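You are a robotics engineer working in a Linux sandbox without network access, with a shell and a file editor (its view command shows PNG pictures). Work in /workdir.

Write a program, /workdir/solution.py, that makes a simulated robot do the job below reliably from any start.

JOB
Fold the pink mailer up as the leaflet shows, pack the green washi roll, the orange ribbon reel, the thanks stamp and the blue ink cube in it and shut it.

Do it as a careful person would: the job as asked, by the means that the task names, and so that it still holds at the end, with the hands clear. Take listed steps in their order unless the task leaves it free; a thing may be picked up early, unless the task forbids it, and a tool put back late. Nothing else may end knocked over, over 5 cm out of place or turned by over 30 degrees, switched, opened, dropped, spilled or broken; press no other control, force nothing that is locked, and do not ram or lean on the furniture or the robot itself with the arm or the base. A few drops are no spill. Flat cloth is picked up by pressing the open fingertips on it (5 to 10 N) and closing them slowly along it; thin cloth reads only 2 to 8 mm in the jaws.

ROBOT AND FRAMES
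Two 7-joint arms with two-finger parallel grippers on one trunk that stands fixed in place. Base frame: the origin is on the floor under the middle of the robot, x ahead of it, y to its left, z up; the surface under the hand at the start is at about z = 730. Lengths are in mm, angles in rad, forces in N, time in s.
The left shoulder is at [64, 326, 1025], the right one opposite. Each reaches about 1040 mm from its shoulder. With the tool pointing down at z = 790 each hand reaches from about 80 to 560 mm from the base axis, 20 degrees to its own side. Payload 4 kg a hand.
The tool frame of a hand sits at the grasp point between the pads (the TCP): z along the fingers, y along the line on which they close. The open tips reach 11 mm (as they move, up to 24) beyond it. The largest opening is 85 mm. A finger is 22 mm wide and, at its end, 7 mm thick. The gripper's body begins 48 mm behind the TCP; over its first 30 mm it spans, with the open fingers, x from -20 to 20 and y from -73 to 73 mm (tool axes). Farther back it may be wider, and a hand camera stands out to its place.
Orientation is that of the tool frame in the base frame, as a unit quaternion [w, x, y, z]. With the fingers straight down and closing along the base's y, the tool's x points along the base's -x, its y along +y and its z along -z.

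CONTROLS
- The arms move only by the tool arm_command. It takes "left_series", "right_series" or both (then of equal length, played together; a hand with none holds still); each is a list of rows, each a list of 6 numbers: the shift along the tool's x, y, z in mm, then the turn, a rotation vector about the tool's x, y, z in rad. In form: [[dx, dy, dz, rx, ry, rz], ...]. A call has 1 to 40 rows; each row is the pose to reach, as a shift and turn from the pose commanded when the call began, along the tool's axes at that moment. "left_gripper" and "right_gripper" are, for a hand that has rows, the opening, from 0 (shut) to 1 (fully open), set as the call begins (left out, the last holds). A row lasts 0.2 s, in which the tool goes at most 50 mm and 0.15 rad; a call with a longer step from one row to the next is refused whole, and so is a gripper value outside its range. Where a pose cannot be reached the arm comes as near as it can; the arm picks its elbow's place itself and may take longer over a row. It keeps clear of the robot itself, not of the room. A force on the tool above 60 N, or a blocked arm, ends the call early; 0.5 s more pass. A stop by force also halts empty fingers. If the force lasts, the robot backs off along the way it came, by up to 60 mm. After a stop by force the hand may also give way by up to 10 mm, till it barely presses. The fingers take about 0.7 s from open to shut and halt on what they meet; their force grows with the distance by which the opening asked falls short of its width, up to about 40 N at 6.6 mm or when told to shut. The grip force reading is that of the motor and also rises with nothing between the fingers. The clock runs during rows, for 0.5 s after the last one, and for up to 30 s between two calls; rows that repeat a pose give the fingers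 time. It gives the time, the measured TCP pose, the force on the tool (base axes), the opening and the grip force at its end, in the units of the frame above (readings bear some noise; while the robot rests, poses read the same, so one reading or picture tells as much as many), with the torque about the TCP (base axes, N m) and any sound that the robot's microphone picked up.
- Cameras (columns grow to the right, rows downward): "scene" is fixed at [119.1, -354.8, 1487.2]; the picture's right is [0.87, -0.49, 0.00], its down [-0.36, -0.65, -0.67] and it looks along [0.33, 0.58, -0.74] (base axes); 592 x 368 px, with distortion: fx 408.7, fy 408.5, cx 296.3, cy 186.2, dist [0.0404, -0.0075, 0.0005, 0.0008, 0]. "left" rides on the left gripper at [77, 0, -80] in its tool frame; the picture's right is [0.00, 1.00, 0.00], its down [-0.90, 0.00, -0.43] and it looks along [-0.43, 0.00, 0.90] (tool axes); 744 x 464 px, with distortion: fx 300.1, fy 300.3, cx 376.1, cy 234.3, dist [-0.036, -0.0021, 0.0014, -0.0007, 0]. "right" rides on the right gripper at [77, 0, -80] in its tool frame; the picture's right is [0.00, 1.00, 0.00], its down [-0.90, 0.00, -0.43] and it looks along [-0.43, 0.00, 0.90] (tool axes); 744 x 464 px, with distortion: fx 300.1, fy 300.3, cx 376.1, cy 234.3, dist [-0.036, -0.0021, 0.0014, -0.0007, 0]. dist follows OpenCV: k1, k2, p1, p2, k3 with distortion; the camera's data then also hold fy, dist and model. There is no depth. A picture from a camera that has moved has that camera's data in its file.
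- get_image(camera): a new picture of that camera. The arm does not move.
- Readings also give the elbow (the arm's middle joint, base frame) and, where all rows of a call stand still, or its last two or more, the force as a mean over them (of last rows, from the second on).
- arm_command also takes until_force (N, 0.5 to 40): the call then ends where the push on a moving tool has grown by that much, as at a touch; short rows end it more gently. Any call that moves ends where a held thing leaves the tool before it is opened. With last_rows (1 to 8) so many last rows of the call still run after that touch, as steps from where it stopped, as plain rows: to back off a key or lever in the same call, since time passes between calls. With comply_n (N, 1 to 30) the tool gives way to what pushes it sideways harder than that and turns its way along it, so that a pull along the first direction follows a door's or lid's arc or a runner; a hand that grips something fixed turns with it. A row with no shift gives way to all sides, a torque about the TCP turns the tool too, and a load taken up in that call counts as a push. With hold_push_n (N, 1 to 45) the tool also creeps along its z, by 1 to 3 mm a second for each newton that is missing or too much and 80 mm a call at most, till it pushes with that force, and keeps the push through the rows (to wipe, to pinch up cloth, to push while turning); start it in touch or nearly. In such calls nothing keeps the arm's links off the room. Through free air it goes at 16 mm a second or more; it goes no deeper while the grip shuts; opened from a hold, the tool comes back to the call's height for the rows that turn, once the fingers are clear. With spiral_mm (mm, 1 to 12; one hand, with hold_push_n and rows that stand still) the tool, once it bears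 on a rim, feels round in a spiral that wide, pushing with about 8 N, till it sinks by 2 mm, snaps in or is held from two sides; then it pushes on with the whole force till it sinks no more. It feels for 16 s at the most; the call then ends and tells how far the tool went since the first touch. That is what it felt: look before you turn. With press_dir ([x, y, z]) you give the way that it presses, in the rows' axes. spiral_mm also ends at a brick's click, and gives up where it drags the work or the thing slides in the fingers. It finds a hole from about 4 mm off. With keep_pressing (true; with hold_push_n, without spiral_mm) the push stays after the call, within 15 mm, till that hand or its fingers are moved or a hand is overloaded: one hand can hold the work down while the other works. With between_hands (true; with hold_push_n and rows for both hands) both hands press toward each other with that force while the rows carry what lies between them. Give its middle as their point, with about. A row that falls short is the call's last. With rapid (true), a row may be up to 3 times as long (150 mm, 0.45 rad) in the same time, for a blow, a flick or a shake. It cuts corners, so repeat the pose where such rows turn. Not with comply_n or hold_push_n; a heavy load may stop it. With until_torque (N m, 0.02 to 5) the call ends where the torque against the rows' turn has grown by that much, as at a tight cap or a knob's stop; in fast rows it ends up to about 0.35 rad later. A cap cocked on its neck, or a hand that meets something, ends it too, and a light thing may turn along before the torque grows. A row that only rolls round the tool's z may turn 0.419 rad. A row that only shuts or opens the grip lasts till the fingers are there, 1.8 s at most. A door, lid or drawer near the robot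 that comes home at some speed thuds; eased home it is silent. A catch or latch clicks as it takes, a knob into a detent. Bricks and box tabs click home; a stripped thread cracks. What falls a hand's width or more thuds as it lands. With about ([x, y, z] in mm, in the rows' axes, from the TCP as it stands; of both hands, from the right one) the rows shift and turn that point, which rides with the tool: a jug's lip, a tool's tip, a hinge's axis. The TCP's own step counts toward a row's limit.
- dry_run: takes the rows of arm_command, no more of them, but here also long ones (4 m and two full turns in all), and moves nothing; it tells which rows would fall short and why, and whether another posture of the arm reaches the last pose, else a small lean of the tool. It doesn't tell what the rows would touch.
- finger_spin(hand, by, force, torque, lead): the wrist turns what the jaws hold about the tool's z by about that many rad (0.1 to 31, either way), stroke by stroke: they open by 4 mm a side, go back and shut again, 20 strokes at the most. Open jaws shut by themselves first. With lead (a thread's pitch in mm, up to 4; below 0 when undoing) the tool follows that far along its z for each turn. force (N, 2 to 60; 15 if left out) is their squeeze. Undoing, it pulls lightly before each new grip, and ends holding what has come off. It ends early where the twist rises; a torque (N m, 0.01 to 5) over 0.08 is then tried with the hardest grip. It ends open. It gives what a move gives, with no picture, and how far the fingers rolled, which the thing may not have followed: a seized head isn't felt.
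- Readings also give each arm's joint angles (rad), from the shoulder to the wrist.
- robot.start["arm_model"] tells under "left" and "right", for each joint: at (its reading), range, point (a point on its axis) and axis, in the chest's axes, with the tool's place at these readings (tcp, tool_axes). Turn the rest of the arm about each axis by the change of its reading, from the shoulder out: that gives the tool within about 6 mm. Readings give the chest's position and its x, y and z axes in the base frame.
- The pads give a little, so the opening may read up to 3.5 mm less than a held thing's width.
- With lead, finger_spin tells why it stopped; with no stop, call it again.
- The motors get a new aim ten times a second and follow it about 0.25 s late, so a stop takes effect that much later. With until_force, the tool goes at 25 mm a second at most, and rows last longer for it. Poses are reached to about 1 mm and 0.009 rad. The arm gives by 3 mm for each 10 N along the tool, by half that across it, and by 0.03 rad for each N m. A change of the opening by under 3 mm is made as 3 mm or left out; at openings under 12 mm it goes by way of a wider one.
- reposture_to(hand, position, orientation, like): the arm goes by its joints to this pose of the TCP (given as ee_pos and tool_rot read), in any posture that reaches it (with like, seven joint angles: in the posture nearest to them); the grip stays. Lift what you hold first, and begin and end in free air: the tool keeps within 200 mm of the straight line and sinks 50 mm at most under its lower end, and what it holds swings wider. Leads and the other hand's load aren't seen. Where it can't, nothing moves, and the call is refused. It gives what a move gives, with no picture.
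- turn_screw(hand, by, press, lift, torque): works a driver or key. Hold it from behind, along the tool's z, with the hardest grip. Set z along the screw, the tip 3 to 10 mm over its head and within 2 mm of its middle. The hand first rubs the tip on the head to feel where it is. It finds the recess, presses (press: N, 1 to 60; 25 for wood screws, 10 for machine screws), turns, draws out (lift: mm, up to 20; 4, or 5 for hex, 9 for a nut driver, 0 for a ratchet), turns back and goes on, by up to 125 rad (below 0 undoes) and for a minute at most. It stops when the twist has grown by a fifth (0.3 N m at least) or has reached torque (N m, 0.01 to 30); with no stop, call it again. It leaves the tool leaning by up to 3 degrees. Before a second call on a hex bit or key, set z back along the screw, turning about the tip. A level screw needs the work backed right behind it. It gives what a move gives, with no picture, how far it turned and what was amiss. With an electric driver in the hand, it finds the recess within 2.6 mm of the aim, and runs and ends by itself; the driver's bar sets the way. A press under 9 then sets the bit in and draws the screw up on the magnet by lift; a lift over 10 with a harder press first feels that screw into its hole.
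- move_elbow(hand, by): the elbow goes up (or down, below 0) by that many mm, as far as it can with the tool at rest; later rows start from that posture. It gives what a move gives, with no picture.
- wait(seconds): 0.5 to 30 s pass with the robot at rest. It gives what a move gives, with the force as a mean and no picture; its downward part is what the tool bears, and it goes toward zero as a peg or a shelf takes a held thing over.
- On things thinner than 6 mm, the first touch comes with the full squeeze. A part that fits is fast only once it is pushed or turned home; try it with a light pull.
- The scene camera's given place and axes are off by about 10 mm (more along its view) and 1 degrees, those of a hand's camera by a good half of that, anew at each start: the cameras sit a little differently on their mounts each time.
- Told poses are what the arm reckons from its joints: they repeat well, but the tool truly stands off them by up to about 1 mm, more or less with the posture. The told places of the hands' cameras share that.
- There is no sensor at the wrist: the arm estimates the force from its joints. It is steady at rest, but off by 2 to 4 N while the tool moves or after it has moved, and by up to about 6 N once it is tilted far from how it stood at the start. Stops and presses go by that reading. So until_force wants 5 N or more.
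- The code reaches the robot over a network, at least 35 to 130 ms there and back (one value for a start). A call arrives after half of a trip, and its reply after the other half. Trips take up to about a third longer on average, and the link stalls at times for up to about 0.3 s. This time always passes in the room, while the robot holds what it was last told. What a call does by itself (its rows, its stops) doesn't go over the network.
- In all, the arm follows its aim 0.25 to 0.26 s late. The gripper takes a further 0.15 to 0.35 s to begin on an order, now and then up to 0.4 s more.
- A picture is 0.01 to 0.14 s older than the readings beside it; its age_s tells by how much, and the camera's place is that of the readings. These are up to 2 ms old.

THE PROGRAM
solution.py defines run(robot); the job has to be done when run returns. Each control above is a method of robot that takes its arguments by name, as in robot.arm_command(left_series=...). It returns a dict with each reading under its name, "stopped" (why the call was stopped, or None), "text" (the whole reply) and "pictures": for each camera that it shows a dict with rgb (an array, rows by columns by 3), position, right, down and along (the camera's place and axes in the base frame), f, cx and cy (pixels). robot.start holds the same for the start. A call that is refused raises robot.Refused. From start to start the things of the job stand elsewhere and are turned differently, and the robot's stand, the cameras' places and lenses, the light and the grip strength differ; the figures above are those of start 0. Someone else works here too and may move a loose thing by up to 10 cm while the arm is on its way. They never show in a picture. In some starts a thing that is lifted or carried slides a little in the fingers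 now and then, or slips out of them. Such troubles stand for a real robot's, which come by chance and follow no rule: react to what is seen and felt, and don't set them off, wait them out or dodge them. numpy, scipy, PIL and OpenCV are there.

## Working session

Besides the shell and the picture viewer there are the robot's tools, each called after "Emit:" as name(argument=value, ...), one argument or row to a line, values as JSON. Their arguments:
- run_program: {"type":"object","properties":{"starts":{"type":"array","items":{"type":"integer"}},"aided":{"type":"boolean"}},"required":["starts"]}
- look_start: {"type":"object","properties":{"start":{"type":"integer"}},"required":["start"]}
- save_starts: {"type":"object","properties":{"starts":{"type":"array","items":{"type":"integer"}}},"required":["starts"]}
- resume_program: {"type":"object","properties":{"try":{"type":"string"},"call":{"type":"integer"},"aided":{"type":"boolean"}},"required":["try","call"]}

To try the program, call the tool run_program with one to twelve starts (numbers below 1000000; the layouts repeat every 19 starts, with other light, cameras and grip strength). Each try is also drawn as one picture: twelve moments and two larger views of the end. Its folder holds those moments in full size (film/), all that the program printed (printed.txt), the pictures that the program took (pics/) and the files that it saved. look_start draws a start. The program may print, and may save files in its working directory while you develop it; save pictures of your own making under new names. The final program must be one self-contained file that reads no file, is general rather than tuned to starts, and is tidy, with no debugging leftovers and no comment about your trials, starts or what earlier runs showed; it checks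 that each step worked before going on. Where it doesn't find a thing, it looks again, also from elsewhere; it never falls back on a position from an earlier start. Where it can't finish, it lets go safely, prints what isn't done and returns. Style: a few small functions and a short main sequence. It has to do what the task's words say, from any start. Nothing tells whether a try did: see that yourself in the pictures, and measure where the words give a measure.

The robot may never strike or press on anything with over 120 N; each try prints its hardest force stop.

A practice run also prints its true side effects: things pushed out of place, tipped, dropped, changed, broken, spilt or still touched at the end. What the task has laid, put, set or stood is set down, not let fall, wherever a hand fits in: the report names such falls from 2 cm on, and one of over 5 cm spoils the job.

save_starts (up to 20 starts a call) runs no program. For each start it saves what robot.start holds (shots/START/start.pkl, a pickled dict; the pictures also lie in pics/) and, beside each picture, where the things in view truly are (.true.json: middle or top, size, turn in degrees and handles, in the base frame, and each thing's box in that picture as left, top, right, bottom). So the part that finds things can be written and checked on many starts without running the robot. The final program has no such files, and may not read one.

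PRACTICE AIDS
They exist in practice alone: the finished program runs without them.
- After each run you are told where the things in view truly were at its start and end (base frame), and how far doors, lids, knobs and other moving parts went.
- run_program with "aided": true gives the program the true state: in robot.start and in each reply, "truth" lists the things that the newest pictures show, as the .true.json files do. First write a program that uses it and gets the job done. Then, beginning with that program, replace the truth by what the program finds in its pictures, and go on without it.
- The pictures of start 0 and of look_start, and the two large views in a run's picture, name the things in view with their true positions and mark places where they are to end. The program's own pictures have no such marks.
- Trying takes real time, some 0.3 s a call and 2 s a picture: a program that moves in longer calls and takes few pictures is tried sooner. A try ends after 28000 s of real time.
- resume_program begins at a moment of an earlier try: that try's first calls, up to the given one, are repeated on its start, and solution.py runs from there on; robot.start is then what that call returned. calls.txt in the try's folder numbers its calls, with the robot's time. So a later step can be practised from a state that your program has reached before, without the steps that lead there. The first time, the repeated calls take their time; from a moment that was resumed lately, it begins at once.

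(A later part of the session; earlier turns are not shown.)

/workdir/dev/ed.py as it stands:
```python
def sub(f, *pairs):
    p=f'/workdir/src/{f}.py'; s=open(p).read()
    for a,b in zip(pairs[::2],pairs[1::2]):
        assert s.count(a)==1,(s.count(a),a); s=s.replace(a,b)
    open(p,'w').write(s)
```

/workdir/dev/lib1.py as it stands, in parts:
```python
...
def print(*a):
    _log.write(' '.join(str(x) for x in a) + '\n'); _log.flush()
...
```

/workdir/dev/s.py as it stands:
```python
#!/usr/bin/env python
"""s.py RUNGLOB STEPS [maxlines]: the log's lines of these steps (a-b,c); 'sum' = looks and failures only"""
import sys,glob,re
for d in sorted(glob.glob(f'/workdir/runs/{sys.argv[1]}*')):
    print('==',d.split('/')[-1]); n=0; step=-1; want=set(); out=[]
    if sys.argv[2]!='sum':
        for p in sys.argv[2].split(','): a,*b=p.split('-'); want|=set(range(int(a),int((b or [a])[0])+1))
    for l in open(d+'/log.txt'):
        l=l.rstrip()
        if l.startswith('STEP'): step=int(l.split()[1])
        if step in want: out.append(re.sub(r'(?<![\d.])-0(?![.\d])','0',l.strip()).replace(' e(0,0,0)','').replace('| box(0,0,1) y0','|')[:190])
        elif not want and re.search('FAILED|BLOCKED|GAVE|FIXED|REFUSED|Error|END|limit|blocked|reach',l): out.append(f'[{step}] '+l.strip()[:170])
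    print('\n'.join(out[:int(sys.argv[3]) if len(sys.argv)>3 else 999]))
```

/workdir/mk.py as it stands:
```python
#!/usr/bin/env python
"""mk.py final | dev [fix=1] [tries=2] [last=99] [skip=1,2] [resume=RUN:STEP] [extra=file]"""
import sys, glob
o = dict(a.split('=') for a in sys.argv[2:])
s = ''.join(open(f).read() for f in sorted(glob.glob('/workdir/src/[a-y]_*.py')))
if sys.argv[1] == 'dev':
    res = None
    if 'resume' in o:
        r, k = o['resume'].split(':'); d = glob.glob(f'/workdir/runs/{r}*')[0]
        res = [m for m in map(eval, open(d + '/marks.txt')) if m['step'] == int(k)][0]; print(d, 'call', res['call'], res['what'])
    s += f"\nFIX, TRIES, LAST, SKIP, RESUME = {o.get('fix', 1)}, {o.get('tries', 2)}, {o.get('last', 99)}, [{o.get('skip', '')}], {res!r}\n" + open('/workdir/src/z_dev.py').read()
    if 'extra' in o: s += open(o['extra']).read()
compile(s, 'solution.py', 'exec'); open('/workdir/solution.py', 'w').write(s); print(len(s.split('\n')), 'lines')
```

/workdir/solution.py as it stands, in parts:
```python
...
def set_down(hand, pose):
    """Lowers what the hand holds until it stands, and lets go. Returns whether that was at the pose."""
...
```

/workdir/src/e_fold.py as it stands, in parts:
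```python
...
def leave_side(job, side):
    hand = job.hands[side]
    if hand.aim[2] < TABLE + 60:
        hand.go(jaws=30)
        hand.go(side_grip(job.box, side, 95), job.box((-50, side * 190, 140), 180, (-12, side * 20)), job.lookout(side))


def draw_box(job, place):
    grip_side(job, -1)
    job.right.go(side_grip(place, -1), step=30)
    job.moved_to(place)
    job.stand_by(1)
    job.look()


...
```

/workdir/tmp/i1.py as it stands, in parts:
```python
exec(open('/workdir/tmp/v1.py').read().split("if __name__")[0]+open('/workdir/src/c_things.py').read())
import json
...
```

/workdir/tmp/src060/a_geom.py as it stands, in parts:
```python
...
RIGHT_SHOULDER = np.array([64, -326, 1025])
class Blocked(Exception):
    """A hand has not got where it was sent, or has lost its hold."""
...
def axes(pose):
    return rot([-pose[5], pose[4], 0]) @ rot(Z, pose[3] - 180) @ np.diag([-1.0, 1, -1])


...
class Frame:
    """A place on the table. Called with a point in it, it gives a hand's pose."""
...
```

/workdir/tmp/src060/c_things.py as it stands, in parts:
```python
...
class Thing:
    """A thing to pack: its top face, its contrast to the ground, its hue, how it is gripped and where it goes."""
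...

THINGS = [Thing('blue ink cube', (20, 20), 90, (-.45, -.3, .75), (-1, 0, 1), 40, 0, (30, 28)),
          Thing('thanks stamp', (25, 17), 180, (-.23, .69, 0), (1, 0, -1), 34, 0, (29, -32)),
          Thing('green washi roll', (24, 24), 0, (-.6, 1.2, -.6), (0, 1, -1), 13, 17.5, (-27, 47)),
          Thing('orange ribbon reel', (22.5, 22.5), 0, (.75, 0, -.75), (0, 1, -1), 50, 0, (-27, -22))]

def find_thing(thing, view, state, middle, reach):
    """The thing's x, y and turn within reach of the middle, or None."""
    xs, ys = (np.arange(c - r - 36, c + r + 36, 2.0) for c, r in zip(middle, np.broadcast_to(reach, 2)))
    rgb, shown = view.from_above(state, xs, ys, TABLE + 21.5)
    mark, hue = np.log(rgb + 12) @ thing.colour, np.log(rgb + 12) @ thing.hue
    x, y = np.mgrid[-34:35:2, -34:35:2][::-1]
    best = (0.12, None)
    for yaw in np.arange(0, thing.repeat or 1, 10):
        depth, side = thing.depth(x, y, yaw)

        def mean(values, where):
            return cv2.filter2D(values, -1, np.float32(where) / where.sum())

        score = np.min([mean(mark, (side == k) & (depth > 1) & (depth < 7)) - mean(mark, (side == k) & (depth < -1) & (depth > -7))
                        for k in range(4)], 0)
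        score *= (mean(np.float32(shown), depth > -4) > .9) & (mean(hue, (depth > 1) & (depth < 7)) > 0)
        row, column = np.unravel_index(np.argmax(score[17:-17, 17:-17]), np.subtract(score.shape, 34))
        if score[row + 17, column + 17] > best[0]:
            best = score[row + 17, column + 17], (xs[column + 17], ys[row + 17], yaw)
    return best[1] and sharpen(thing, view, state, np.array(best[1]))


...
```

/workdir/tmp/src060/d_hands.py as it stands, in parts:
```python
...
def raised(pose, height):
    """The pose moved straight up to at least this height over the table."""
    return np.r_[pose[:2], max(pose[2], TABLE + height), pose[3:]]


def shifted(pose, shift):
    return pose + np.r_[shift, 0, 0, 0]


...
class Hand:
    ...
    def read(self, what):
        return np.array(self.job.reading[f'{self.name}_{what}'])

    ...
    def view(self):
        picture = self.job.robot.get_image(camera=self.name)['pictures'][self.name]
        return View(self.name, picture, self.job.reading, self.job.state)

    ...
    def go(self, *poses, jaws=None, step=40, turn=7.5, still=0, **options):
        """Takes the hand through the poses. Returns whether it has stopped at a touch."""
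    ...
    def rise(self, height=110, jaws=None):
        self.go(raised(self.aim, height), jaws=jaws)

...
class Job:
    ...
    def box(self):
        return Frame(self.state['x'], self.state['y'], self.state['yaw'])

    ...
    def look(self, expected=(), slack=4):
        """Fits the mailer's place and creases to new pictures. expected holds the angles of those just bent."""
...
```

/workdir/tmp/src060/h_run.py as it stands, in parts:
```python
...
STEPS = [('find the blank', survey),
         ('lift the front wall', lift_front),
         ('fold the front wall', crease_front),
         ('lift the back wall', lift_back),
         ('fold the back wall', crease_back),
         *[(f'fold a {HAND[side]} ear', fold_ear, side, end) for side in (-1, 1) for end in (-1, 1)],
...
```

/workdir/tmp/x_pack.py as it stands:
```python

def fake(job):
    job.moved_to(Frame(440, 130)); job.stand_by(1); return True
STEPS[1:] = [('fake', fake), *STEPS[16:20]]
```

```bash
cd /workdir && python dev/s.py 062_start314 4,5 60 | cut -c1-190; python dev/s.py 062_start302 5 14 | cut -c1-190
```

```text
== 062_start314
STEP 4 pack the green washi roll try 1 t=108 real=165
51 t109 r(-40,-279,271;180) e(0,1,1) F(1,1,-1) w85 | box(-4,28,1) y-19
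FIND 52 green washi roll [ 333.1 -298.4    3. ] err -2,0,0
53 t112 r(-108,-445,111;180) e(-1,1,1) F(2,1,-1) w24 | box(-4,28,1) y-19
FIND 54 green washi roll [ 333.2 -298.8   -8.9] err -2,-1,0
55 t117 r(-108,-445,12;180) e(-1,1,2) F(1,-1,0) w24 | box(-4,28,1) y-19 roll(-53,-431,13;-173,t0)
FIND 56 green washi roll None
57 t119 r(-108,-445,12;180) e(-1,1,2) F(2,1,0) w5 | box(-4,28,1) y-19
FIND 58 green washi roll None
59 t120 r(-108,-445,12;180) e(-1,1,2) F(2,1,0) w23 | box(-4,28,1) y-19
60 t122 r(-108,-445,112;180) e(-1,1,2) F(1,1,0) w23 | box(-4,28,1) y-19
FAILED pack the green washi roll
STEP 4 pack the green washi roll try 2 t=122 real=189
61 t124 r(-41,-279,271;180) e(-1,1,1) F(0,2,-1) w85 | box(-4,28,1) y-19
FIND 62 green washi roll [ 384.8 -300.6    1.2] err -2,0,0
63 t126 r(-56,-447,111;180) e(-1,1,1) F(0,2,-1) w24 | box(-4,28,1) y-19
FIND 64 green washi roll [ 385.6 -301.9   -1.9] err -1,-1,0
65 t131 r(-56,-449,12;180) e(-1,0,2) F(0,1,0) w24 | box(-4,28,1) y-19
FIND 66 green washi roll None
67 t133 r(-56,-449,12;180) e(-1,0,2) F(0,1,0) w12 | box(-4,28,1) y-19
FIND 68 green washi roll None
69 t136 r(-35,-164,46;180) e(0,1,0) F(1,0,0) w12 | box(-4,28,1) y-19 roll(-34,-145,48;-170,t0)
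70 t138 r(-29,30,87;180) e(1,1,-1) F(2,1,-1) w12 | box(-4,28,1) y-19 roll(-29,49,88;-170,t0)
71 t139 r(-26,31,36;180) e(1,1,1) F(1,1,0) w12 | box(-4,28,1) y-19 roll(-26,50,37;-170,t0)
72 t141 r(-26,30,11;180) e(1,0,8) F(1,0,0) w12 | box(-4,28,1) y-19 roll(-26,49,12;-170,t0)  !! stopped in row 8 (right hand): the force on the tool changed by as much as was asked; the comma
73 t143 r(-26,30,11;180) F(1,1,0) w20 | box(-4,28,1) y-19
74 t144 r(-28,30,100;180) e(-1,0,1) F(1,2,-2) w21 | box(-4,28,1) y-19
75 t146 r(-61,-30,130;180) e(-1,0,0) F(3,0,-1) w85 | box(-4,28,1) y-19
FIND 76 green washi roll [412.9 178.   -7.8] err -1,-1,0
77 t147 r(-36,-164,131;180) e(-1,1,1) F(1,2,-2) w85 | box(-4,28,1) y-19
STEP 5 pack the orange ribbon reel try 1 t=147 real=237
78 t149 r(-41,-281,269;180) e(-1,-1,-1) F(1,0,-1) w85 | box(-4,28,1) y-19
FIND 79 orange ribbon reel [ 409.8 -191.3    1.1] err -2,0,0
80 t151 r(-31,-321,110;180) e(-1,0,0) F(2,1,0) w74 | box(-4,28,1) y-19
FIND 81 orange ribbon reel [ 411.  -192.1    3.3] err -1,-1,0
82 t156 r(-30,-322,6;180) e(-1,0,0) F(1,2,0) w74 | box(-4,28,1) y-19
FIND 83 orange ribbon reel [ 411.8 -192.1    2.5] err 0,-1,0
84 t158 r(-30,-322,6;180) e(-1,0,0) F(1,2,0) w50 | box(-4,28,1) y-19
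FIND 85 orange ribbon reel None
86 t160 r(-36,-165,45;180) e(-1,0,-1) F(2,0,0) w50 | box(-4,28,1) y-19 reel(-33,-164,52;-15,t0)
87 t162 r(-30,-21,87;180) e(0,1,-1) F(2,0,1) w50 | box(-4,28,1) y-19 reel(-28,-20,94;-15,t0)
88 t164 r(-27,-23,31;180) e(0,-1,0) F(2,1,-1) w50 | box(-4,28,1) y-19 reel(-24,-21,38;-15,t0)
89 t165 r(-27,-22,24;180) e(0,0,24) F(2,1,0) w50 | box(-4,28,1) y-19 reel(-25,-21,30;-15,t2)  !! stopped in row 4 (right hand): the force on the tool changed by as much as was asked; the com
90 t167 r(-27,-22,24;180) F(2,1,0) w59 | box(-4,28,1) y-19 reel(-26,-21,21;-15,t24)
91 t168 r(-27,-21,96;180) e(0,1,0) F(1,0,0) w60 | box(-4,28,1) y-19
92 t170 r(-60,-30,130;180) F(2,0,-2) w85 | box(-4,28,1) y-19
FIND 93 orange ribbon reel [417.  108.1  -7.1] err 3,-1,0
94 t171 r(-35,-165,130;180) F(2,1,0) w85 | box(-4,28,1) y-19
END t=171 real=274
== 062_start302
STEP 5 pack the orange ribbon reel try 1 t=121 real=198
68 t123 r(-41,-280,271;180) e(-1,0,1) F(0,0,0) w85 | box(63,65,2) y-11
FIND 69 orange ribbon reel [ 371.  -234.6    0.3] err -2,0,0
70 t125 r(-70,-364,110;180) e(-1,0,0) F(1,-1,0) w74 | box(63,65,2) y-11
FIND 71 orange ribbon reel [ 371.2 -235.7   -0.4] err -2,-1,0
72 t130 r(-70,-366,7;180) e(-1,0,1) F(1,-1,2) w74 | box(63,65,2) y-11 reel(-16,-347,13;156,t0)
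FIND 73 orange ribbon reel None
74 t132 r(-70,-365,7;180) e(-1,1,1) F(0,-2,2) w42 | box(63,65,2) y-11
FIND 75 orange ribbon reel None
76 t134 r(-70,-365,7;180) e(-1,1,1) F(0,-1,2) w74 | box(63,65,2) y-11
77 t136 r(-71,-364,111;180) e(-2,1,1) F(0,1,0) w74 | box(63,65,2) y-11
FAILED pack the orange ribbon reel
STEP 5 pack the orange ribbon reel try 2 t=136 real=225
78 t137 r(-41,-280,271;180) e(-1,0,1) F(0,-1,-1) w85 | box(63,65,2) y-11
```

```bash
cd /workdir && for f in runs/062*/log.txt; do grep FIND $f | awk '{ $1=""; $2=""; print}' | sed 's/\[.*\]//' | awk '{n=$(NF>3 && $(NF-1)=="err" ? NF-2 : NF-1); printf "%s:%s ", n, $NF} END{print ""}'; done
```

```text
cube:-2,2,-0 cube:-0,-0,-0 cube:-1,-0,-1 cube:None cube:-2,-1,2 stamp:-1,0,0 stamp:1,0,0 stamp:1,0,-0 stamp:None stamp:-2,0,-0 roll:-2,0,0 roll:-0,-0,0 roll:None roll:None roll:-1,-0,-0 reel:-2,0,0 reel:-2,-1,0 reel:None reel:None reel:-2,1,0 reel:-1,-0,0 reel:-1,-0,0 reel:None reel:-1,0,0 
cube:-3,-2,2 cube:-0,-0,1 cube:-1,-0,-1 cube:None cube:-3,-1,2 stamp:-2,-0,-0 stamp:0,-3,-0 stamp:1,-3,-1 stamp:None stamp:-2,-1,-1 roll:-2,-0,-0 roll:-1,-0,-0 roll:None roll:None roll:-2,-1,-0 reel:-3,-1,0 reel:-1,-0,0 reel:-0,-0,0 reel:None reel:-2,-1,0 
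cube:-0,0,-0 cube:-1,1,0 cube:-0,9,3 cube:None cube:-2,-1,2 stamp:0,0,-0 stamp:-0,-0,-0 stamp:0,-2,0 stamp:None stamp:-0,0,-1 roll:0,-1,0 roll:1,-0,0 roll:None roll:None roll:-1,-1,0 reel:1,-0,0 reel:0,1,0 reel:1,1,0 reel:None reel:-0,0,0 
cube:-1,1,0 cube:1,-0,1 cube:0,0,1 cube:None cube:-4,-1,2 stamp:-3,1,-0 stamp:-2,1,1 stamp:-1,1,0 stamp:None stamp:-3,1,1 roll:-1,1,-0 roll:-1,-0,-0 roll:None roll:None roll:-2,0,-0 reel:-2,-0,0 reel:-2,0,-0 reel:-2,0,-0 reel:None reel:-2,0,0 
cube:-1,-1,-0 cube:-0,-0,-0 cube:-0,-0,-1 cube:None cube:-3,-3,2 stamp:0,-1,-0 stamp:1,-2,-1 stamp:1,-2,-1 stamp:None stamp:-0,-0,-0 roll:-1,-1,0 roll:-0,-1,0 roll:None roll:None roll:-0,-1,0 reel:-1,0,0 reel:-0,-1,0 reel:-0,-0,0 reel:None reel:-1,-1,0 
cube:-1,1,1 cube:-1,1,1 cube:-1,1,1 cube:None cube:-2,-1,2 stamp:-1,2,0 stamp:-2,2,0 stamp:None stamp:None stamp:-1,1,1 roll:-0,-1,0 roll:0,-0,0 roll:None roll:None roll:-1,-0,-0 reel:-1,1,0 reel:-0,0,0 reel:0,0,0 reel:None reel:-1,0,0 
cube:-2,1,-0 cube:-2,-1,1 cube:-1,8,1 cube:None cube:-2,-2,1 stamp:-3,0,0 stamp:-4,-0,-0 stamp:-5,-0,-2 stamp:None stamp:-2,-0,-0 roll:-2,-0,-0 roll:-2,-1,-0 roll:None roll:None roll:-2,0,-0 roll:-1,-1,-0 roll:None roll:None roll:-1,-1,-0 reel:-2,-0,0 reel:-1,-1,0 reel:-0,-1,0 reel:None reel:3,-1,0 
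cube:0,0,-0 cube:-1,1,-1 cube:-1,-1,-2 cube:None cube:-1,-1,2 stamp:-0,-0,-0 stamp:-1,-1,-1 stamp:-0,-4,-1 stamp:None stamp:0,1,-0 roll:0,-1,-0 roll:1,-0,-0 roll:None roll:None roll:1,0,-0 reel:-0,-1,0 reel:1,-0,0 reel:3,0,0 reel:None reel:0,0,0 
```

```bash
cd /workdir && cat > src/f_pack.py <<'E'
# ---------------------------------------------------------------- packing

def bring_near(job):
    """Draws the box to where the right hand reaches all of it."""
    draw_box(job, Frame(465, 200))
    leave_side(job, -1)
    job.look()
    return abs(job.state['yaw']) < 10


def seek(job, thing):
    """Looks down on the table from one place after another until the thing is seen."""
    for x, y in ((400, -150), (400, -300), (500, -60), (330, 0), (400, 130)):
        job.right.go(Frame(x, y)((0, 0, 270), 180, pitch=-15), jaws=85)
        place = find_thing(thing, job.right.view(), job.state, (x + 20, y), (210, 260))
        if place is not None:
            return place
    return None


def grasp_pose(thing, place):
    """The grasp that is nearest to the heading in the box, among those that the right arm reaches with ease."""
    turns = place[2] + np.arange(-360, 361, thing.repeat) if thing.repeat else np.arange(-120, 181, 30)
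    poses = [Frame(*place[:2], turn - 180)((0, -thing.offset, 10), 180, width=thing.grip, pitch=thing.pitch)
             for turn in turns if -130 <= turn <= 208]
    return min(poses, key=lambda pose: abs(pose[3] - 180)
               + 10 * max(abs(np.linalg.norm(pose[:3] - 333 * axes(pose)[:, 2] - RIGHT_SHOULDER) - 470) - 195, 0))


def is_elsewhere(job, thing, spot):
    """Whether a new picture shows the thing off this spot."""
    place = find_thing(thing, job.right.view(), job.state, spot[:2], 44)
    return place is not None and np.linalg.norm(place[:2] - spot[:2]) > 11


def has_hold(hand, thing):
    return abs(hand.read('gripper_width') - thing.grip + 1) < 5


def pick_up(job, thing):
    """Finds the thing, looks again from close above it and between the open jaws, and grasps it."""
    hand, place = job.right, seek(job, thing)
    if place is not None:
        hand.go(raised(grasp_pose(thing, place), 110), jaws=thing.opening)
        place = find_thing(thing, hand.view(), job.state, place[:2], 20)
    if place is None:
        return False
    pose = grasp_pose(thing, place)
    touched = hand.go(raised(pose, 45), pose, step=5, until_force=8)
    if (not touched or hand.aim[2] < pose[2] + 4) and not is_elsewhere(job, thing, place):
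        hand.go(jaws=thing.grip - 8, still=3)
        if has_hold(hand, thing):
            hand.taken_from = hand.aim
            return True
        hand.go(jaws=thing.opening, still=2)
    hand.rise()
    return False


def pack(job, thing):
    """Carries a thing low over the table to the box, lifts it over the wall and sets it down in its place."""
    hand, box, (u, v) = job.right, job.box, thing.slot
    gate = box((-35, -165, 46), 180, pitch=thing.pitch)
    if not pick_up(job, thing):
        return False
    hand.go(raised(hand.aim, 46), gate)
    if has_hold(hand, thing):
        hand.go(raised(gate, 80), raised(gate, 88), box((-30, v - thing.offset, 88), 180, pitch=thing.pitch))
    if not has_hold(hand, thing):
        hand.taken_from = None
        hand.rise(140)
        return False
    if not hand.lower(box((u, v - thing.offset, 9), 180, width=thing.grip, pitch=thing.pitch)):
        raise Blocked('something is in the way')
    hand.let_go()
    hand.go(box((-60, -30, 130), 180), jaws=85)
    astray = is_elsewhere(job, thing, box.origin + box.turn @ (u, v, 0))
    hand.go(raised(gate, 130))
    return not astray


def pack_all(job):
    """Packs the things. One that cannot be had at once waits until the others have made room."""
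    for thing in list(job.unpacked):
        if pack(job, thing):
            job.unpacked.remove(thing)
    return not job.unpacked


E
python - <<'E'
import sys; sys.path.insert(0,'dev')
from ed import sub
sub('d_hands', """    def holds_down(self, pose):""", """    def lower(self, pose):
        \"\"\"Lowers what the hand holds until it stands. Returns whether that is at the pose.\"\"\"
        self.go(raised(self.aim, 88), shifted(pose, -82 * axes(pose)[:, 2]), shifted(pose, 26 * Z))
        self.go(shifted(pose, -7 * Z), step=4, until_force=6)
        return self.aim[2] < pose[2] + 10

    def let_go(self):
        self.taken_from = None
        self.go(jaws=min(self.read('gripper_width') + 9, 85), still=2)
        self.go(shifted(self.aim, -90 * axes(self.aim)[:, 2]))

    def holds_down(self, pose):""",
"""                    set_down(hand, hand.taken_from)
""", """                    hand.lower(hand.taken_from)
                    hand.let_go()
""",
"""        self.robot, self.reading, self.clicks, self.attempt = robot, robot.start, 0, 0
""", """        self.robot, self.reading, self.clicks, self.attempt, self.unpacked = robot, robot.start, 0, 0, list(THINGS)
""")
sub('c_things', "40, 0, (30, 28))", "40, 0, (32, 33))", "(25, 17), 180, (-.23, .69, 0), (1, 0, -1), 34, 0, (29, -32))", "(17, 25), 180, (-.23, .69, 0), (1, 0, -1), 50, 0, (35, -29))",
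 "(-27, 47))", "(-26, 47))", "(-27, -22))", "(-25, -23))")
sub('h_run', "*[(f'pack the {thing.name}', pack, thing) for thing in THINGS],", "('pack the things', pack_all),",
"""            print('Not done:', '; '.join(what for what, *_ in STEPS[number:]))
""", """            print('Not done:', '; '.join(what for what, *_ in STEPS[number:]))
            print('Not packed:', ', '.join(thing.name for thing in job.unpacked) or 'nothing')
""")
E
sed -i 's/STEPS\[16:20\]/STEPS[16:17]/' tmp/x_pack.py; cat dev/geo.py | head -60; ./mk.py dev fix=0 tries=4 resume=060_start224:16 last=16
```

```text
import numpy as np, sys, os, builtins
_d=os.getcwd(); os.chdir('/tmp'); sys.path.insert(0,'/workdir/dev')
from lib1 import *
os.chdir(_d); print=builtins.print
def sym(pts): return pts+[(u,-v) for u,v in pts[::-1]]
def blank():
    P={'base':(None,None,None,sym([(-64,98),(64,98)])),
       'F':('base',(-64,0),Y,sym([(-126.5,95),(-64,95)])),
       'B':('base',(64,0),-Y,sym([(64,95),(127,95)])),
       'lid':('B',(127,0),-Y,sym([(127,88),(252,88)])),
       'tuck':('lid',(252,0),-Y,sym([(252,83),(296,83),(308,70)]))}
    for k,s in (('L',1),('R',-1)):
        m=lambda pts:[(u,s*v) for u,v in pts]
        ear=[(66,95),(124,95),(122,132),(110,155),(66,155)]
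        P[k+'Fe']=('F',(0,s*95),s*X,m([(-u,v) for u,v in ear])); P[k+'Be']=('B',(0,s*95),s*X,m(ear))
        P[k+'o']=('base',(0,s*98),s*X,m([(-65,98),(65,98),(65,161),(-65,161)]))
        P[k+'t']=(k+'o',(0,s*161),s*X,m([(-61,161),(61,161),(61,168),(-61,168)]))
        P[k+'i']=(k+'t',(0,s*168),s*X,m([(-61,168),(61,168),(59,230),(-59,230)]))
        P[k+'w']=('lid',(0,s*87),s*X,m([(131,87),(245,87),(227,142),(185,142),(160,134),(140,115)]))
    return P
PAN=blank()
def frames(A):
    T={'base':(np.eye(3),np.zeros(3))}
    for k,(par,pt,ax,_) in PAN.items():
        if par: 
            R0,t0=T[par]; R=rot(ax,A.get(k,0)); c=np.r_[pt,1.5]; T[k]=(R0@R,t0+R0@(c-R@c))
    return T
def _samples(poly):
    poly=np.array(poly,np.float32); lo,hi=poly.min(0),poly.max(0)
    g=[(u,v) for u in np.arange(lo[0],hi[0],6) for v in np.arange(lo[1],hi[1],6) if cv2.pointPolygonTest(poly,(float(u),float(v)),False)>0]
    for a,b in zip(poly,np.roll(poly,1,0)): g+=list(np.linspace(a,b,int(np.linalg.norm(a-b)/3)+2))
    return np.c_[np.array(g),np.full(len(g),1.5)]
SAM={k:_samples(v[3]) for k,v in PAN.items()}
def toolboxes(w):
    s=short(max(w,10))*(w>10); h=w/2; bx=[]
    for g in (1,-1):
        def add(n,x,y0,y1,h0,h1): bx.append((n,-x,x,*sorted((g*y0,g*y1)),h0,h1))
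        add('tip',11,h,h+6.5,s,s+7); add('fing',11,h,h+12.5,s+7,s+40)
        add('link',14,h+2,h+24,s+40,s+46)
        e=67+6*w/85
        for k in range(6):
            f=(k+1)/6; add('link',17,(h+4)*(1-f),(h+34)*(1-f)+e*f,s+46+(46-s)*k/6,s+46+(46-s)*f)
        add('link',20,0,e,92,104)
    bx+=[('body',-20,20,-30,30,72,104),('body',-38,38,-45,45,104,175),('blk',-55,0,-25,25,104,149),('cam',55,100,-22,22,100,134),('cam',30,60,-15,15,120,149),('mod',35,80,-55,55,174,194),('wrist',-46,46,-46,46,150,380)]
    return bx
def local(pose,pts):
    q=(pts-pose[:3])@axes(pose); q[:,2]*=-1; return q
def dist(q,b):
    lo=np.array(b[1::2]); hi=np.array(b[2::2]); d=np.maximum(lo-q,q-hi)
    return (np.linalg.norm(np.maximum(d,0),axis=1)+np.minimum(d.max(1),0)).min()
def corners(pose,w,n=2):
    out={}
    for b in toolboxes(w):
        g=np.array(np.meshgrid(*[np.linspace(b[1+2*i],b[2+2*i],n) for i in range(3)])).reshape(3,-1).T*[1,1,-1]
        out.setdefault(b[0],[]).append(pose[:3]+g@axes(pose).T)
    return {k:np.vstack(v) for k,v in out.items()}
def clr(pose,w,A,lim=8,other=None,skip=()):
    """pose in a Box(0,0,0) frame"""
    T=frames(A); res={}
    for k,S in SAM.items():
/workdir/runs/060_start224 call 200 pack the blue ink cube
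1210 lines
```

Emit:
resume_program(
  try="060_start224",
  call=200,
  aided=true,
)

```text
start 224: the program ran to its end; ended at 503 s after 71 calls; force stops 0; side effects: none; picture: runs/063_start224/film.png
truly, at the start (base frame, mm): pink mailer middle [390.0, 147.0, 731.0], turned -105.0 degrees; green washi roll middle [321.0, -300.0, 743.0], turned -159.0 degrees; pink mailer inside top [394.0, 146.0, 733.0], turned -105.0 degrees; orange ribbon reel middle [365.0, -176.0, 743.0], turned 1.0 degrees; thanks stamp middle [401.0, -269.0, 743.0], turned 27.0 degrees; blue ink cube middle [285.0, -207.0, 743.0], turned 15.0 degrees; teal t-shirt middle [588.0, -399.0, 763.0], its own corners (two of the hem, then the upper outer ends) [[509.0, -347.0, 732.0], [684.0, -326.0, 735.0], [655.0, -395.0, 731.0], [567.0, -403.0, 731.0]], the middle of its top edge [652.0, -416.0, 732.0], 18% lying open; wooden heart middle [749.0, -360.0, 739.0], turned -75.0 degrees; pink mailer back wall middle [482.0, 123.0, 731.0], turned to -0.0 degrees (shut 90.0, open 0.0); pink mailer right back ear middle [450.0, 4.0, 731.0], turned to 0.0 degrees (shut 90.0, open 0.0); pink mailer right outer wall middle [357.0, 21.0, 731.0], turned to 0.0 degrees (shut 90.0, open 0.0); pink mailer lid middle [573.0, 100.0, 731.0], turned to -0.0 degrees (shut 90.0, open 0.0); pink mailer right lid wing middle [547.0, -8.0, 731.0], turned to 0.0 degrees (shut 90.0, open 0.0); pink mailer right wall top middle [348.0, -12.0, 731.0], turned to 0.0 degrees (shut 90.0, open 0.0); pink mailer left back ear middle [512.0, 243.0, 731.0], turned to 0.0 degrees (shut 90.0, open 0.0); bamboo tray middle [343.0, -238.0, 737.0], turned 21.0 degrees
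truly, at the end (base frame, mm): pink mailer middle [465.0, 203.0, 731.0], turned -90.0 degrees; green washi roll middle [439.0, 251.0, 742.0], turned -159.0 degrees; pink mailer inside top [469.0, 203.0, 733.0], turned -90.0 degrees; orange ribbon reel middle [441.0, 181.0, 742.0], turned 1.0 degrees; thanks stamp middle [500.0, 171.0, 742.0], turned 92.0 degrees; blue ink cube middle [497.0, 236.0, 742.0], turned 90.0 degrees; pink mailer right wall top middle [465.0, 107.0, 795.0], turned to 85.5 degrees (shut 90.0, open 0.0); pink mailer right lid wing middle [530.0, 92.0, 858.0], turned to 0.5 degrees (shut 90.0, open 0.0); pink mailer right front ear middle [429.0, 107.0, 762.0], turned to 89.6 degrees (shut 90.0, open 0.0); pink mailer right outer wall middle [465.0, 104.0, 763.0], turned to 89.6 degrees (shut 90.0, open 0.0); pink mailer right inner wall middle [465.0, 111.0, 764.0], turned to 93.8 degrees (shut 90.0, open 0.0); pink mailer left lid wing middle [531.0, 313.0, 858.0], turned to 0.0 degrees (shut 90.0, open 0.0); pink mailer right back ear middle [500.0, 107.0, 762.0], turned to 89.6 degrees (shut 90.0, open 0.0); pink mailer left wall top middle [465.0, 298.0, 794.0], turned to 90.7 degrees (shut 90.0, open 0.0); pink mailer left front ear middle [429.0, 298.0, 762.0], turned to 89.6 degrees (shut 90.0, open 0.0); pink mailer lid middle [531.0, 203.0, 857.0], turned to -0.1 degrees (shut 90.0, open 0.0)
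truly, parts that move: pink mailer back wall turns from 90 (shut) to 0 (open) degrees: -0 at the start, -0 to 89.9 on the way, 89.2 at the end; pink mailer right back ear turns from 90 (shut) to 0 (open) degrees: 0 at the start, -1.3 to 137.3 on the way, 89.6 at the end; pink mailer right outer wall turns from 90 (shut) to 0 (open) degrees: 0 at the start, -0.1 to 90.6 on the way, 89.6 at the end; pink mailer lid turns from 90 (shut) to 0 (open) degrees: -0 at the start, -0.3 to 13.5 on the way, -0.1 at the end; pink mailer right lid wing turns from 90 (shut) to 0 (open) degrees: 0 at the start, 0 to 0.7 on the way, 0.5 at the end; pink mailer right wall top turns from 90 (shut) to 0 (open) degrees: 0 at the start, -0.4 to 89 on the way, 85.5 at the end; pink mailer left back ear turns from 90 (shut) to 0 (open) degrees: 0 at the start, -1.3 to 136.9 on the way, 89.6 at the end; pink mailer left inner wall turns from 90 (shut) to 0 (open) degrees: 0 at the start, 0 to 142.5 on the way, 88.7 at the end
16 pack the things: 2 tries
END
```

```bash
cd /workdir && python dev/s.py 063_start224 16 90 | cut -c1-170
```

```text
== 063_start224
STEP 16 pack the things try 1 t=375 real=0
201 t377 r(-65,-351,270;180) e(1,0,0) F(0,0,2) w85 | box(0,-1,1) y0 F=89 B=89 LFe=90 LBe=90 Lo=90 Lt=91 Li=89 RFe=90 RBe=90 Ro=90 Rt=86 Ri=94
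FIND 202 blue ink cube [ 285.6 -205.5   15.5] err 1,2,1
203 t381 r(-179,-407,110;106) e(2,0,0) F(-1,0,0) w64 | box(0,-1,1) y0
FIND 204 blue ink cube [ 285.6 -205.6   16. ] err 1,1,1
205 t387 r(-179,-407,8;106) e(2,0,0) F(2,0,-1) w64 | box(0,-1,1) y0
FIND 206 blue ink cube [ 281.1 -191.3   18.5] err -4,16,4
207 t388 r(-179,-407,110;106) e(1,0,0) F(1,0,-1) w64 | box(0,-1,1) y0
208 t391 r(-64,-351,270;180) e(2,0,0) F(-1,1,0) w85 | box(0,-1,1) y0
FIND 209 thanks stamp [ 400.9 -267.3  116.8] err 0,2,0
210 t395 r(-63,-470,110;117) e(2,0,0) F(-1,0,1) w74 | box(0,-1,1) y0
FIND 211 thanks stamp [ 402.  -268.8  117.3] err 1,0,0
212 t400 r(-62,-471,7;117) e(1,0,0) F(0,1,-1) w74 | box(0,-1,1) y0
FIND 213 thanks stamp [ 402.3 -269.2  118.4] err 1,0,1
214 t403 r(-62,-471,7;117) e(2,0,0) F(0,-1,-1) w50 | box(0,-1,1) y0 stamp(-62,-470,14;27,t0)
215 t406 r(-34,-166,45;180) e(1,-1,-1) F(-1,-1,-1) w50 | box(0,-1,1) y0 stamp(-35,-165,52;90,t0)
216 t408 r(-30,-29,88;180) F(0,1,-4) w50 | box(0,-1,1) y0 stamp(-31,-29,95;90,t0)
217 t410 r(37,-29,31;180) e(1,0,-1) F(0,0,-2) w50 | box(0,-1,1) y0 stamp(35,-28,38;90,t0)
218 t413 r(37,-28,6;180) e(1,1,7) F(1,-1,-2) w50 | box(0,-1,1) y0 stamp(35,-28,13;90,t0)  !! stopped in row 9 (right hand): the force on the tool changed by as much as wa
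219 t414 r(37,-28,6;180) F(1,-1,-2) w59 | box(0,-1,1) y0
220 t416 r(9,-29,91;180) e(0,-1,0) F(0,0,-3) w59 | box(0,-1,1) y0
221 t417 r(-60,-30,129;180) e(0,0,-1) F(1,0,-2) w85 | box(0,-1,1) y0
FIND 222 thanks stamp [499.8 174.4   1.1] err 0,0,1
223 t419 r(-35,-165,130;180) F(0,0,-1) w85 | box(0,-1,1) y0
224 t421 r(-66,-351,271;180) e(0,0,1) F(-1,0,-1) w85 | box(0,-1,1) y0
FIND 225 green washi roll [ 321.1 -299.2    1.1] err 0,1,0
226 t423 r(-146,-518,110;180) e(-1,0,0) F(0,-1,-2) w24 | box(0,-1,1) y0
FIND 227 green washi roll [ 321.6 -299.6   -1.7] err 1,0,0
228 t428 r(-145,-519,10;180) e(-1,0,0) F(0,1,0) w24 | box(0,-1,1) y0
FIND 229 green washi roll None
230 t430 r(-145,-519,10;180) e(-1,-1,0) F(1,1,0) w12 | box(0,-1,1) y0
231 t434 r(-35,-166,46;180) e(0,-1,0) F(0,-2,-1) w12 | box(0,-1,1) y0 roll(-35,-147,49;-159,t0)
232 t436 r(-29,29,88;180) e(1,-1,0) F(0,-1,-1) w12 | box(0,-1,1) y0 roll(-30,47,91;-159,t0)
233 t438 r(-26,29,35;180) e(0,-1,0) F(1,1,-1) w12 | box(0,-1,1) y0 roll(-26,47,38;-159,t0)
234 t441 r(-26,29,9;180) e(0,0,7) F(0,0,1) w12 | box(0,-1,1) y0 roll(-26,47,12;-159,t0)  !! stopped in row 9 (right hand): the force on the tool changed by as much as was
235 t442 r(-26,29,9;180) F(0,0,0) w21 | box(0,-1,1) y0
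236 t444 r(-26,29,100;180) e(-1,0,1) F(1,1,-1) w21 | box(0,-1,1) y0
237 t445 r(-60,-30,130;180) F(-1,1,-1) w85 | box(0,-1,1) y0
FIND 238 green washi roll [438.6 249.4   1.7] err 0,0,0
239 t447 r(-36,-166,130;180) e(-1,-1,0) F(0,0,-1) w85 | box(0,-1,1) y0
240 t449 r(-68,-352,269;180) e(-2,0,-1) F(-1,-1,0) w85 | box(0,-1,1) y0
FIND 241 orange ribbon reel [ 365.6 -175.2    2.4] err 1,1,0
242 t451 r(-101,-377,109;180) e(-1,0,-1) F(1,0,-1) w74 | box(0,-1,1) y0
FIND 243 orange ribbon reel [ 365.3 -175.7    2.8] err 0,0,0
244 t456 r(-102,-377,5;180) e(-1,0,-1) F(0,0,-1) w74 | box(0,-1,1) y0
FIND 245 orange ribbon reel [ 365.7 -175.8    2. ] err 1,0,0
246 t458 r(-102,-377,6;180) e(-1,0,-1) F(0,0,-1) w50 | box(0,-1,1) y0
247 t460 r(-36,-165,46;180) e(-1,0,0) F(1,0,-1) w50 | box(0,-1,1) y0 reel(-34,-165,53;1,t0)
248 t462 r(-31,-23,88;180) e(-1,0,0) F(0,-1,0) w50 | box(0,-1,1) y0 reel(-30,-23,95;1,t0)
249 t464 r(-25,-23,32;180) F(0,2,-1) w50 | box(0,-1,1) y0 reel(-24,-23,39;1,t0)
250 t466 r(-25,-23,4;180) e(0,0,6) F(0,0,-1) w50 | box(0,-1,1) y0 reel(-24,-23,12;1,t0)  !! stopped in row 9 (right hand): the force on the tool changed by as much as was
251 t468 r(-25,-23,4;180) F(0,0,-1) w59 | box(0,-1,1) y0
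252 t469 r(-25,-23,95;180) F(2,2,-1) w59 | box(0,-1,1) y0
253 t470 r(-59,-30,131;180) e(1,0,1) F(1,-1,-1) w85 | box(0,-1,1) y0
FIND 254 orange ribbon reel [439.9 179.4   0.4] err -1,0,0
255 t472 r(-35,-165,131;180) e(0,0,1) F(0,2,-1) w85 | box(0,-1,1) y0
FAILED pack the things
STEP 16 pack the things try 2 t=472 real=155
256 t474 r(-65,-351,270;180) e(1,0,0) F(1,1,2) w85 | box(0,-1,1) y0
FIND 257 blue ink cube [ 285.2 -205.6   15.4] err 0,1,0
258 t478 r(-180,-409,110;105) e(1,-1,0) F(0,0,-2) w64 | box(0,-1,1) y0
FIND 259 blue ink cube [ 285.6 -205.7   15.9] err 1,1,1
260 t483 r(-180,-408,9;106) e(0,0,1) F(-1,0,0) w64 | box(0,-1,1) y0
FIND 261 blue ink cube [ 285.3 -205.4   16.6] err 0,2,2
262 t485 r(-180,-408,9;106) e(0,0,1) F(-1,0,0) w40 | box(0,-1,1) y0
263 t488 r(-35,-165,46;180) F(0,-2,-4) w40 | box(0,-1,1) y0 cube(-34,-166,50;90,t0)
264 t491 r(-29,32,89;180) e(1,-1,1) F(1,-1,-2) w40 | box(0,-1,1) y0 cube(-28,32,93;90,t0)
265 t493 r(32,33,32;180) e(-1,0,-1) F(0,0,-3) w40 | box(0,-1,1) y0 cube(32,33,37;90,t0)
266 t496 r(32,33,8;180) e(-1,0,7) F(0,-1,-1) w40 | box(0,-1,1) y0 cube(32,33,12;90,t0)  !! stopped in row 9 (right hand): the force on the tool changed by as much as was 
267 t497 r(32,33,8;180) F(-1,0,-1) w49 | box(0,1,1) y0 stamp(35,-30,12;91,t0)
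268 t499 r(6,32,93;180) e(2,-1,0) F(0,0,-3) w49 | box(0,1,1) y0
269 t500 r(-58,-30,129;180) e(2,0,-1) F(-2,-1,-1) w85 | box(0,1,1) y0
FIND 270 blue ink cube [496.  235.8  90.5] err -1,0,0
271 t503 r(-35,-165,129;180) e(0,0,-1) F(-1,0,-1) w85 | box(0,1,1) y0
END t=503 real=210
```

View /workdir/runs/063_start224/film.png

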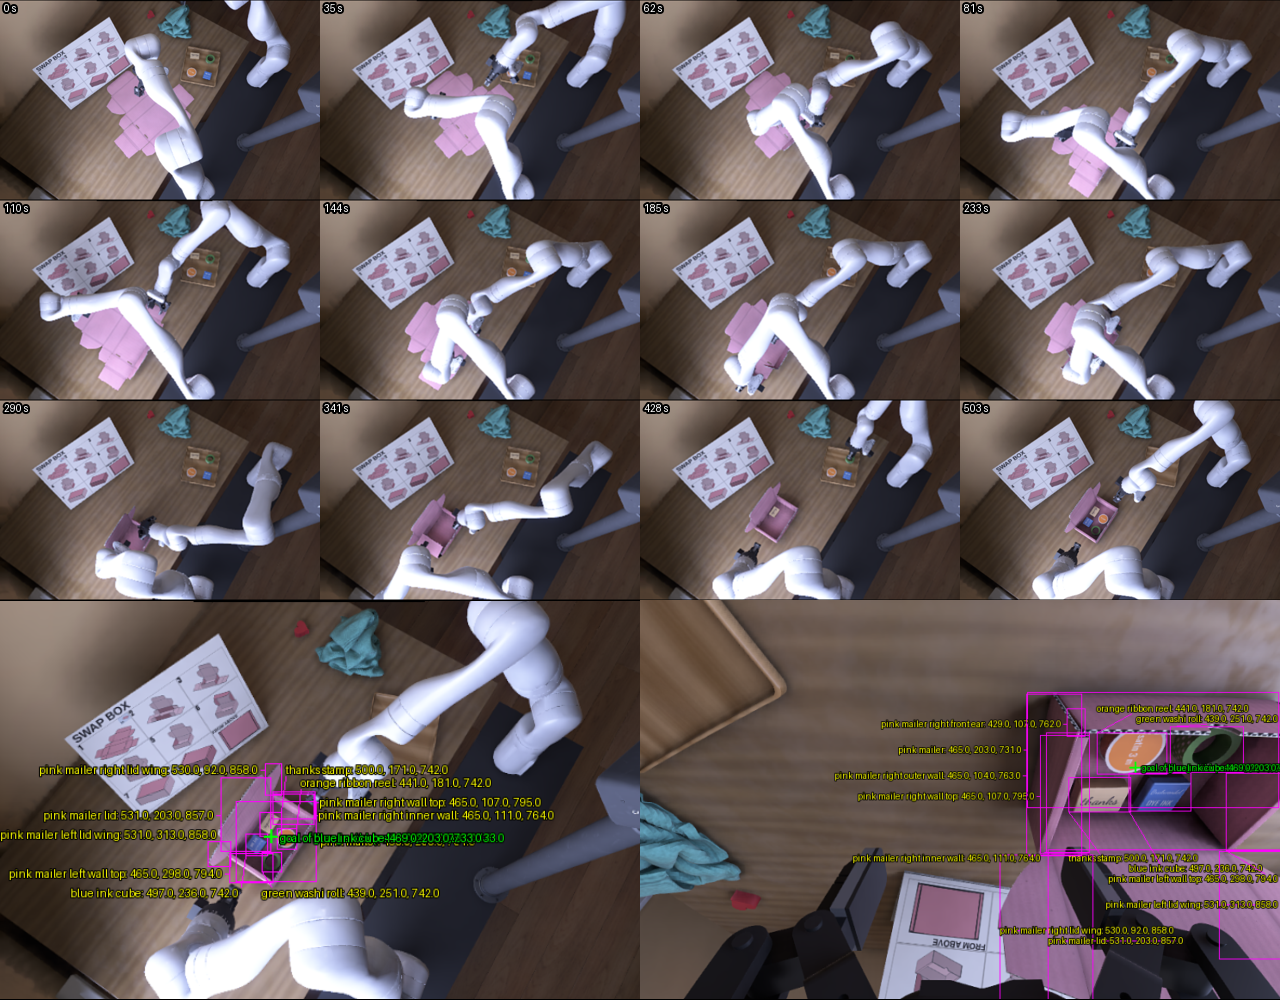

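```bash
cd /workdir && python - <<'E'
import sys,re; sys.path.insert(0,'dev')
from ed import sub
p='src/c_things.py'; s=open(p).read()
a=s.index('THINGS = ['); b=s.index('def find_thing')
s=s[:a]+"""THINGS = [Thing('thanks stamp', (25, 17), 180, (-.23, .69, 0), (1, 0, -1), 34, 0, (31, -34)),
          Thing('orange ribbon reel', (22.5, 22.5), 0, (.75, 0, -.75), (0, 1, -1), 50, 0, (31, 24)),
          Thing('blue ink cube', (20, 20), 90, (-.45, -.3, .75), (-1, 0, 1), 40, 0, (-29, -24)),
          Thing('green washi roll', (24, 24), 0, (-.6, 1.2, -.6), (0, 1, -1), 13, 17.5, (-27, 49))]


"""+s[b:]
open(p,'w').write(s)
sub('f_pack', '''def is_elsewhere(job, thing, spot):
    """Whether a new picture shows the thing off this spot."""''', '''def is_elsewhere(job, thing, spot, play):
    """Whether a new picture shows the thing off this spot."""''', "spot[:2]) > 11", "spot[:2]) > play",
"is_elsewhere(job, thing, place)", "is_elsewhere(job, thing, place, 18)", "(u, v, 0))", "(u, v, 0), 11)")
sub('d_hands', "self.read('gripper_width') + 9, 85)", "self.read('gripper_width') + 8, 85)")
E
./mk.py dev fix=0 tries=4
```

```text
1210 lines
```

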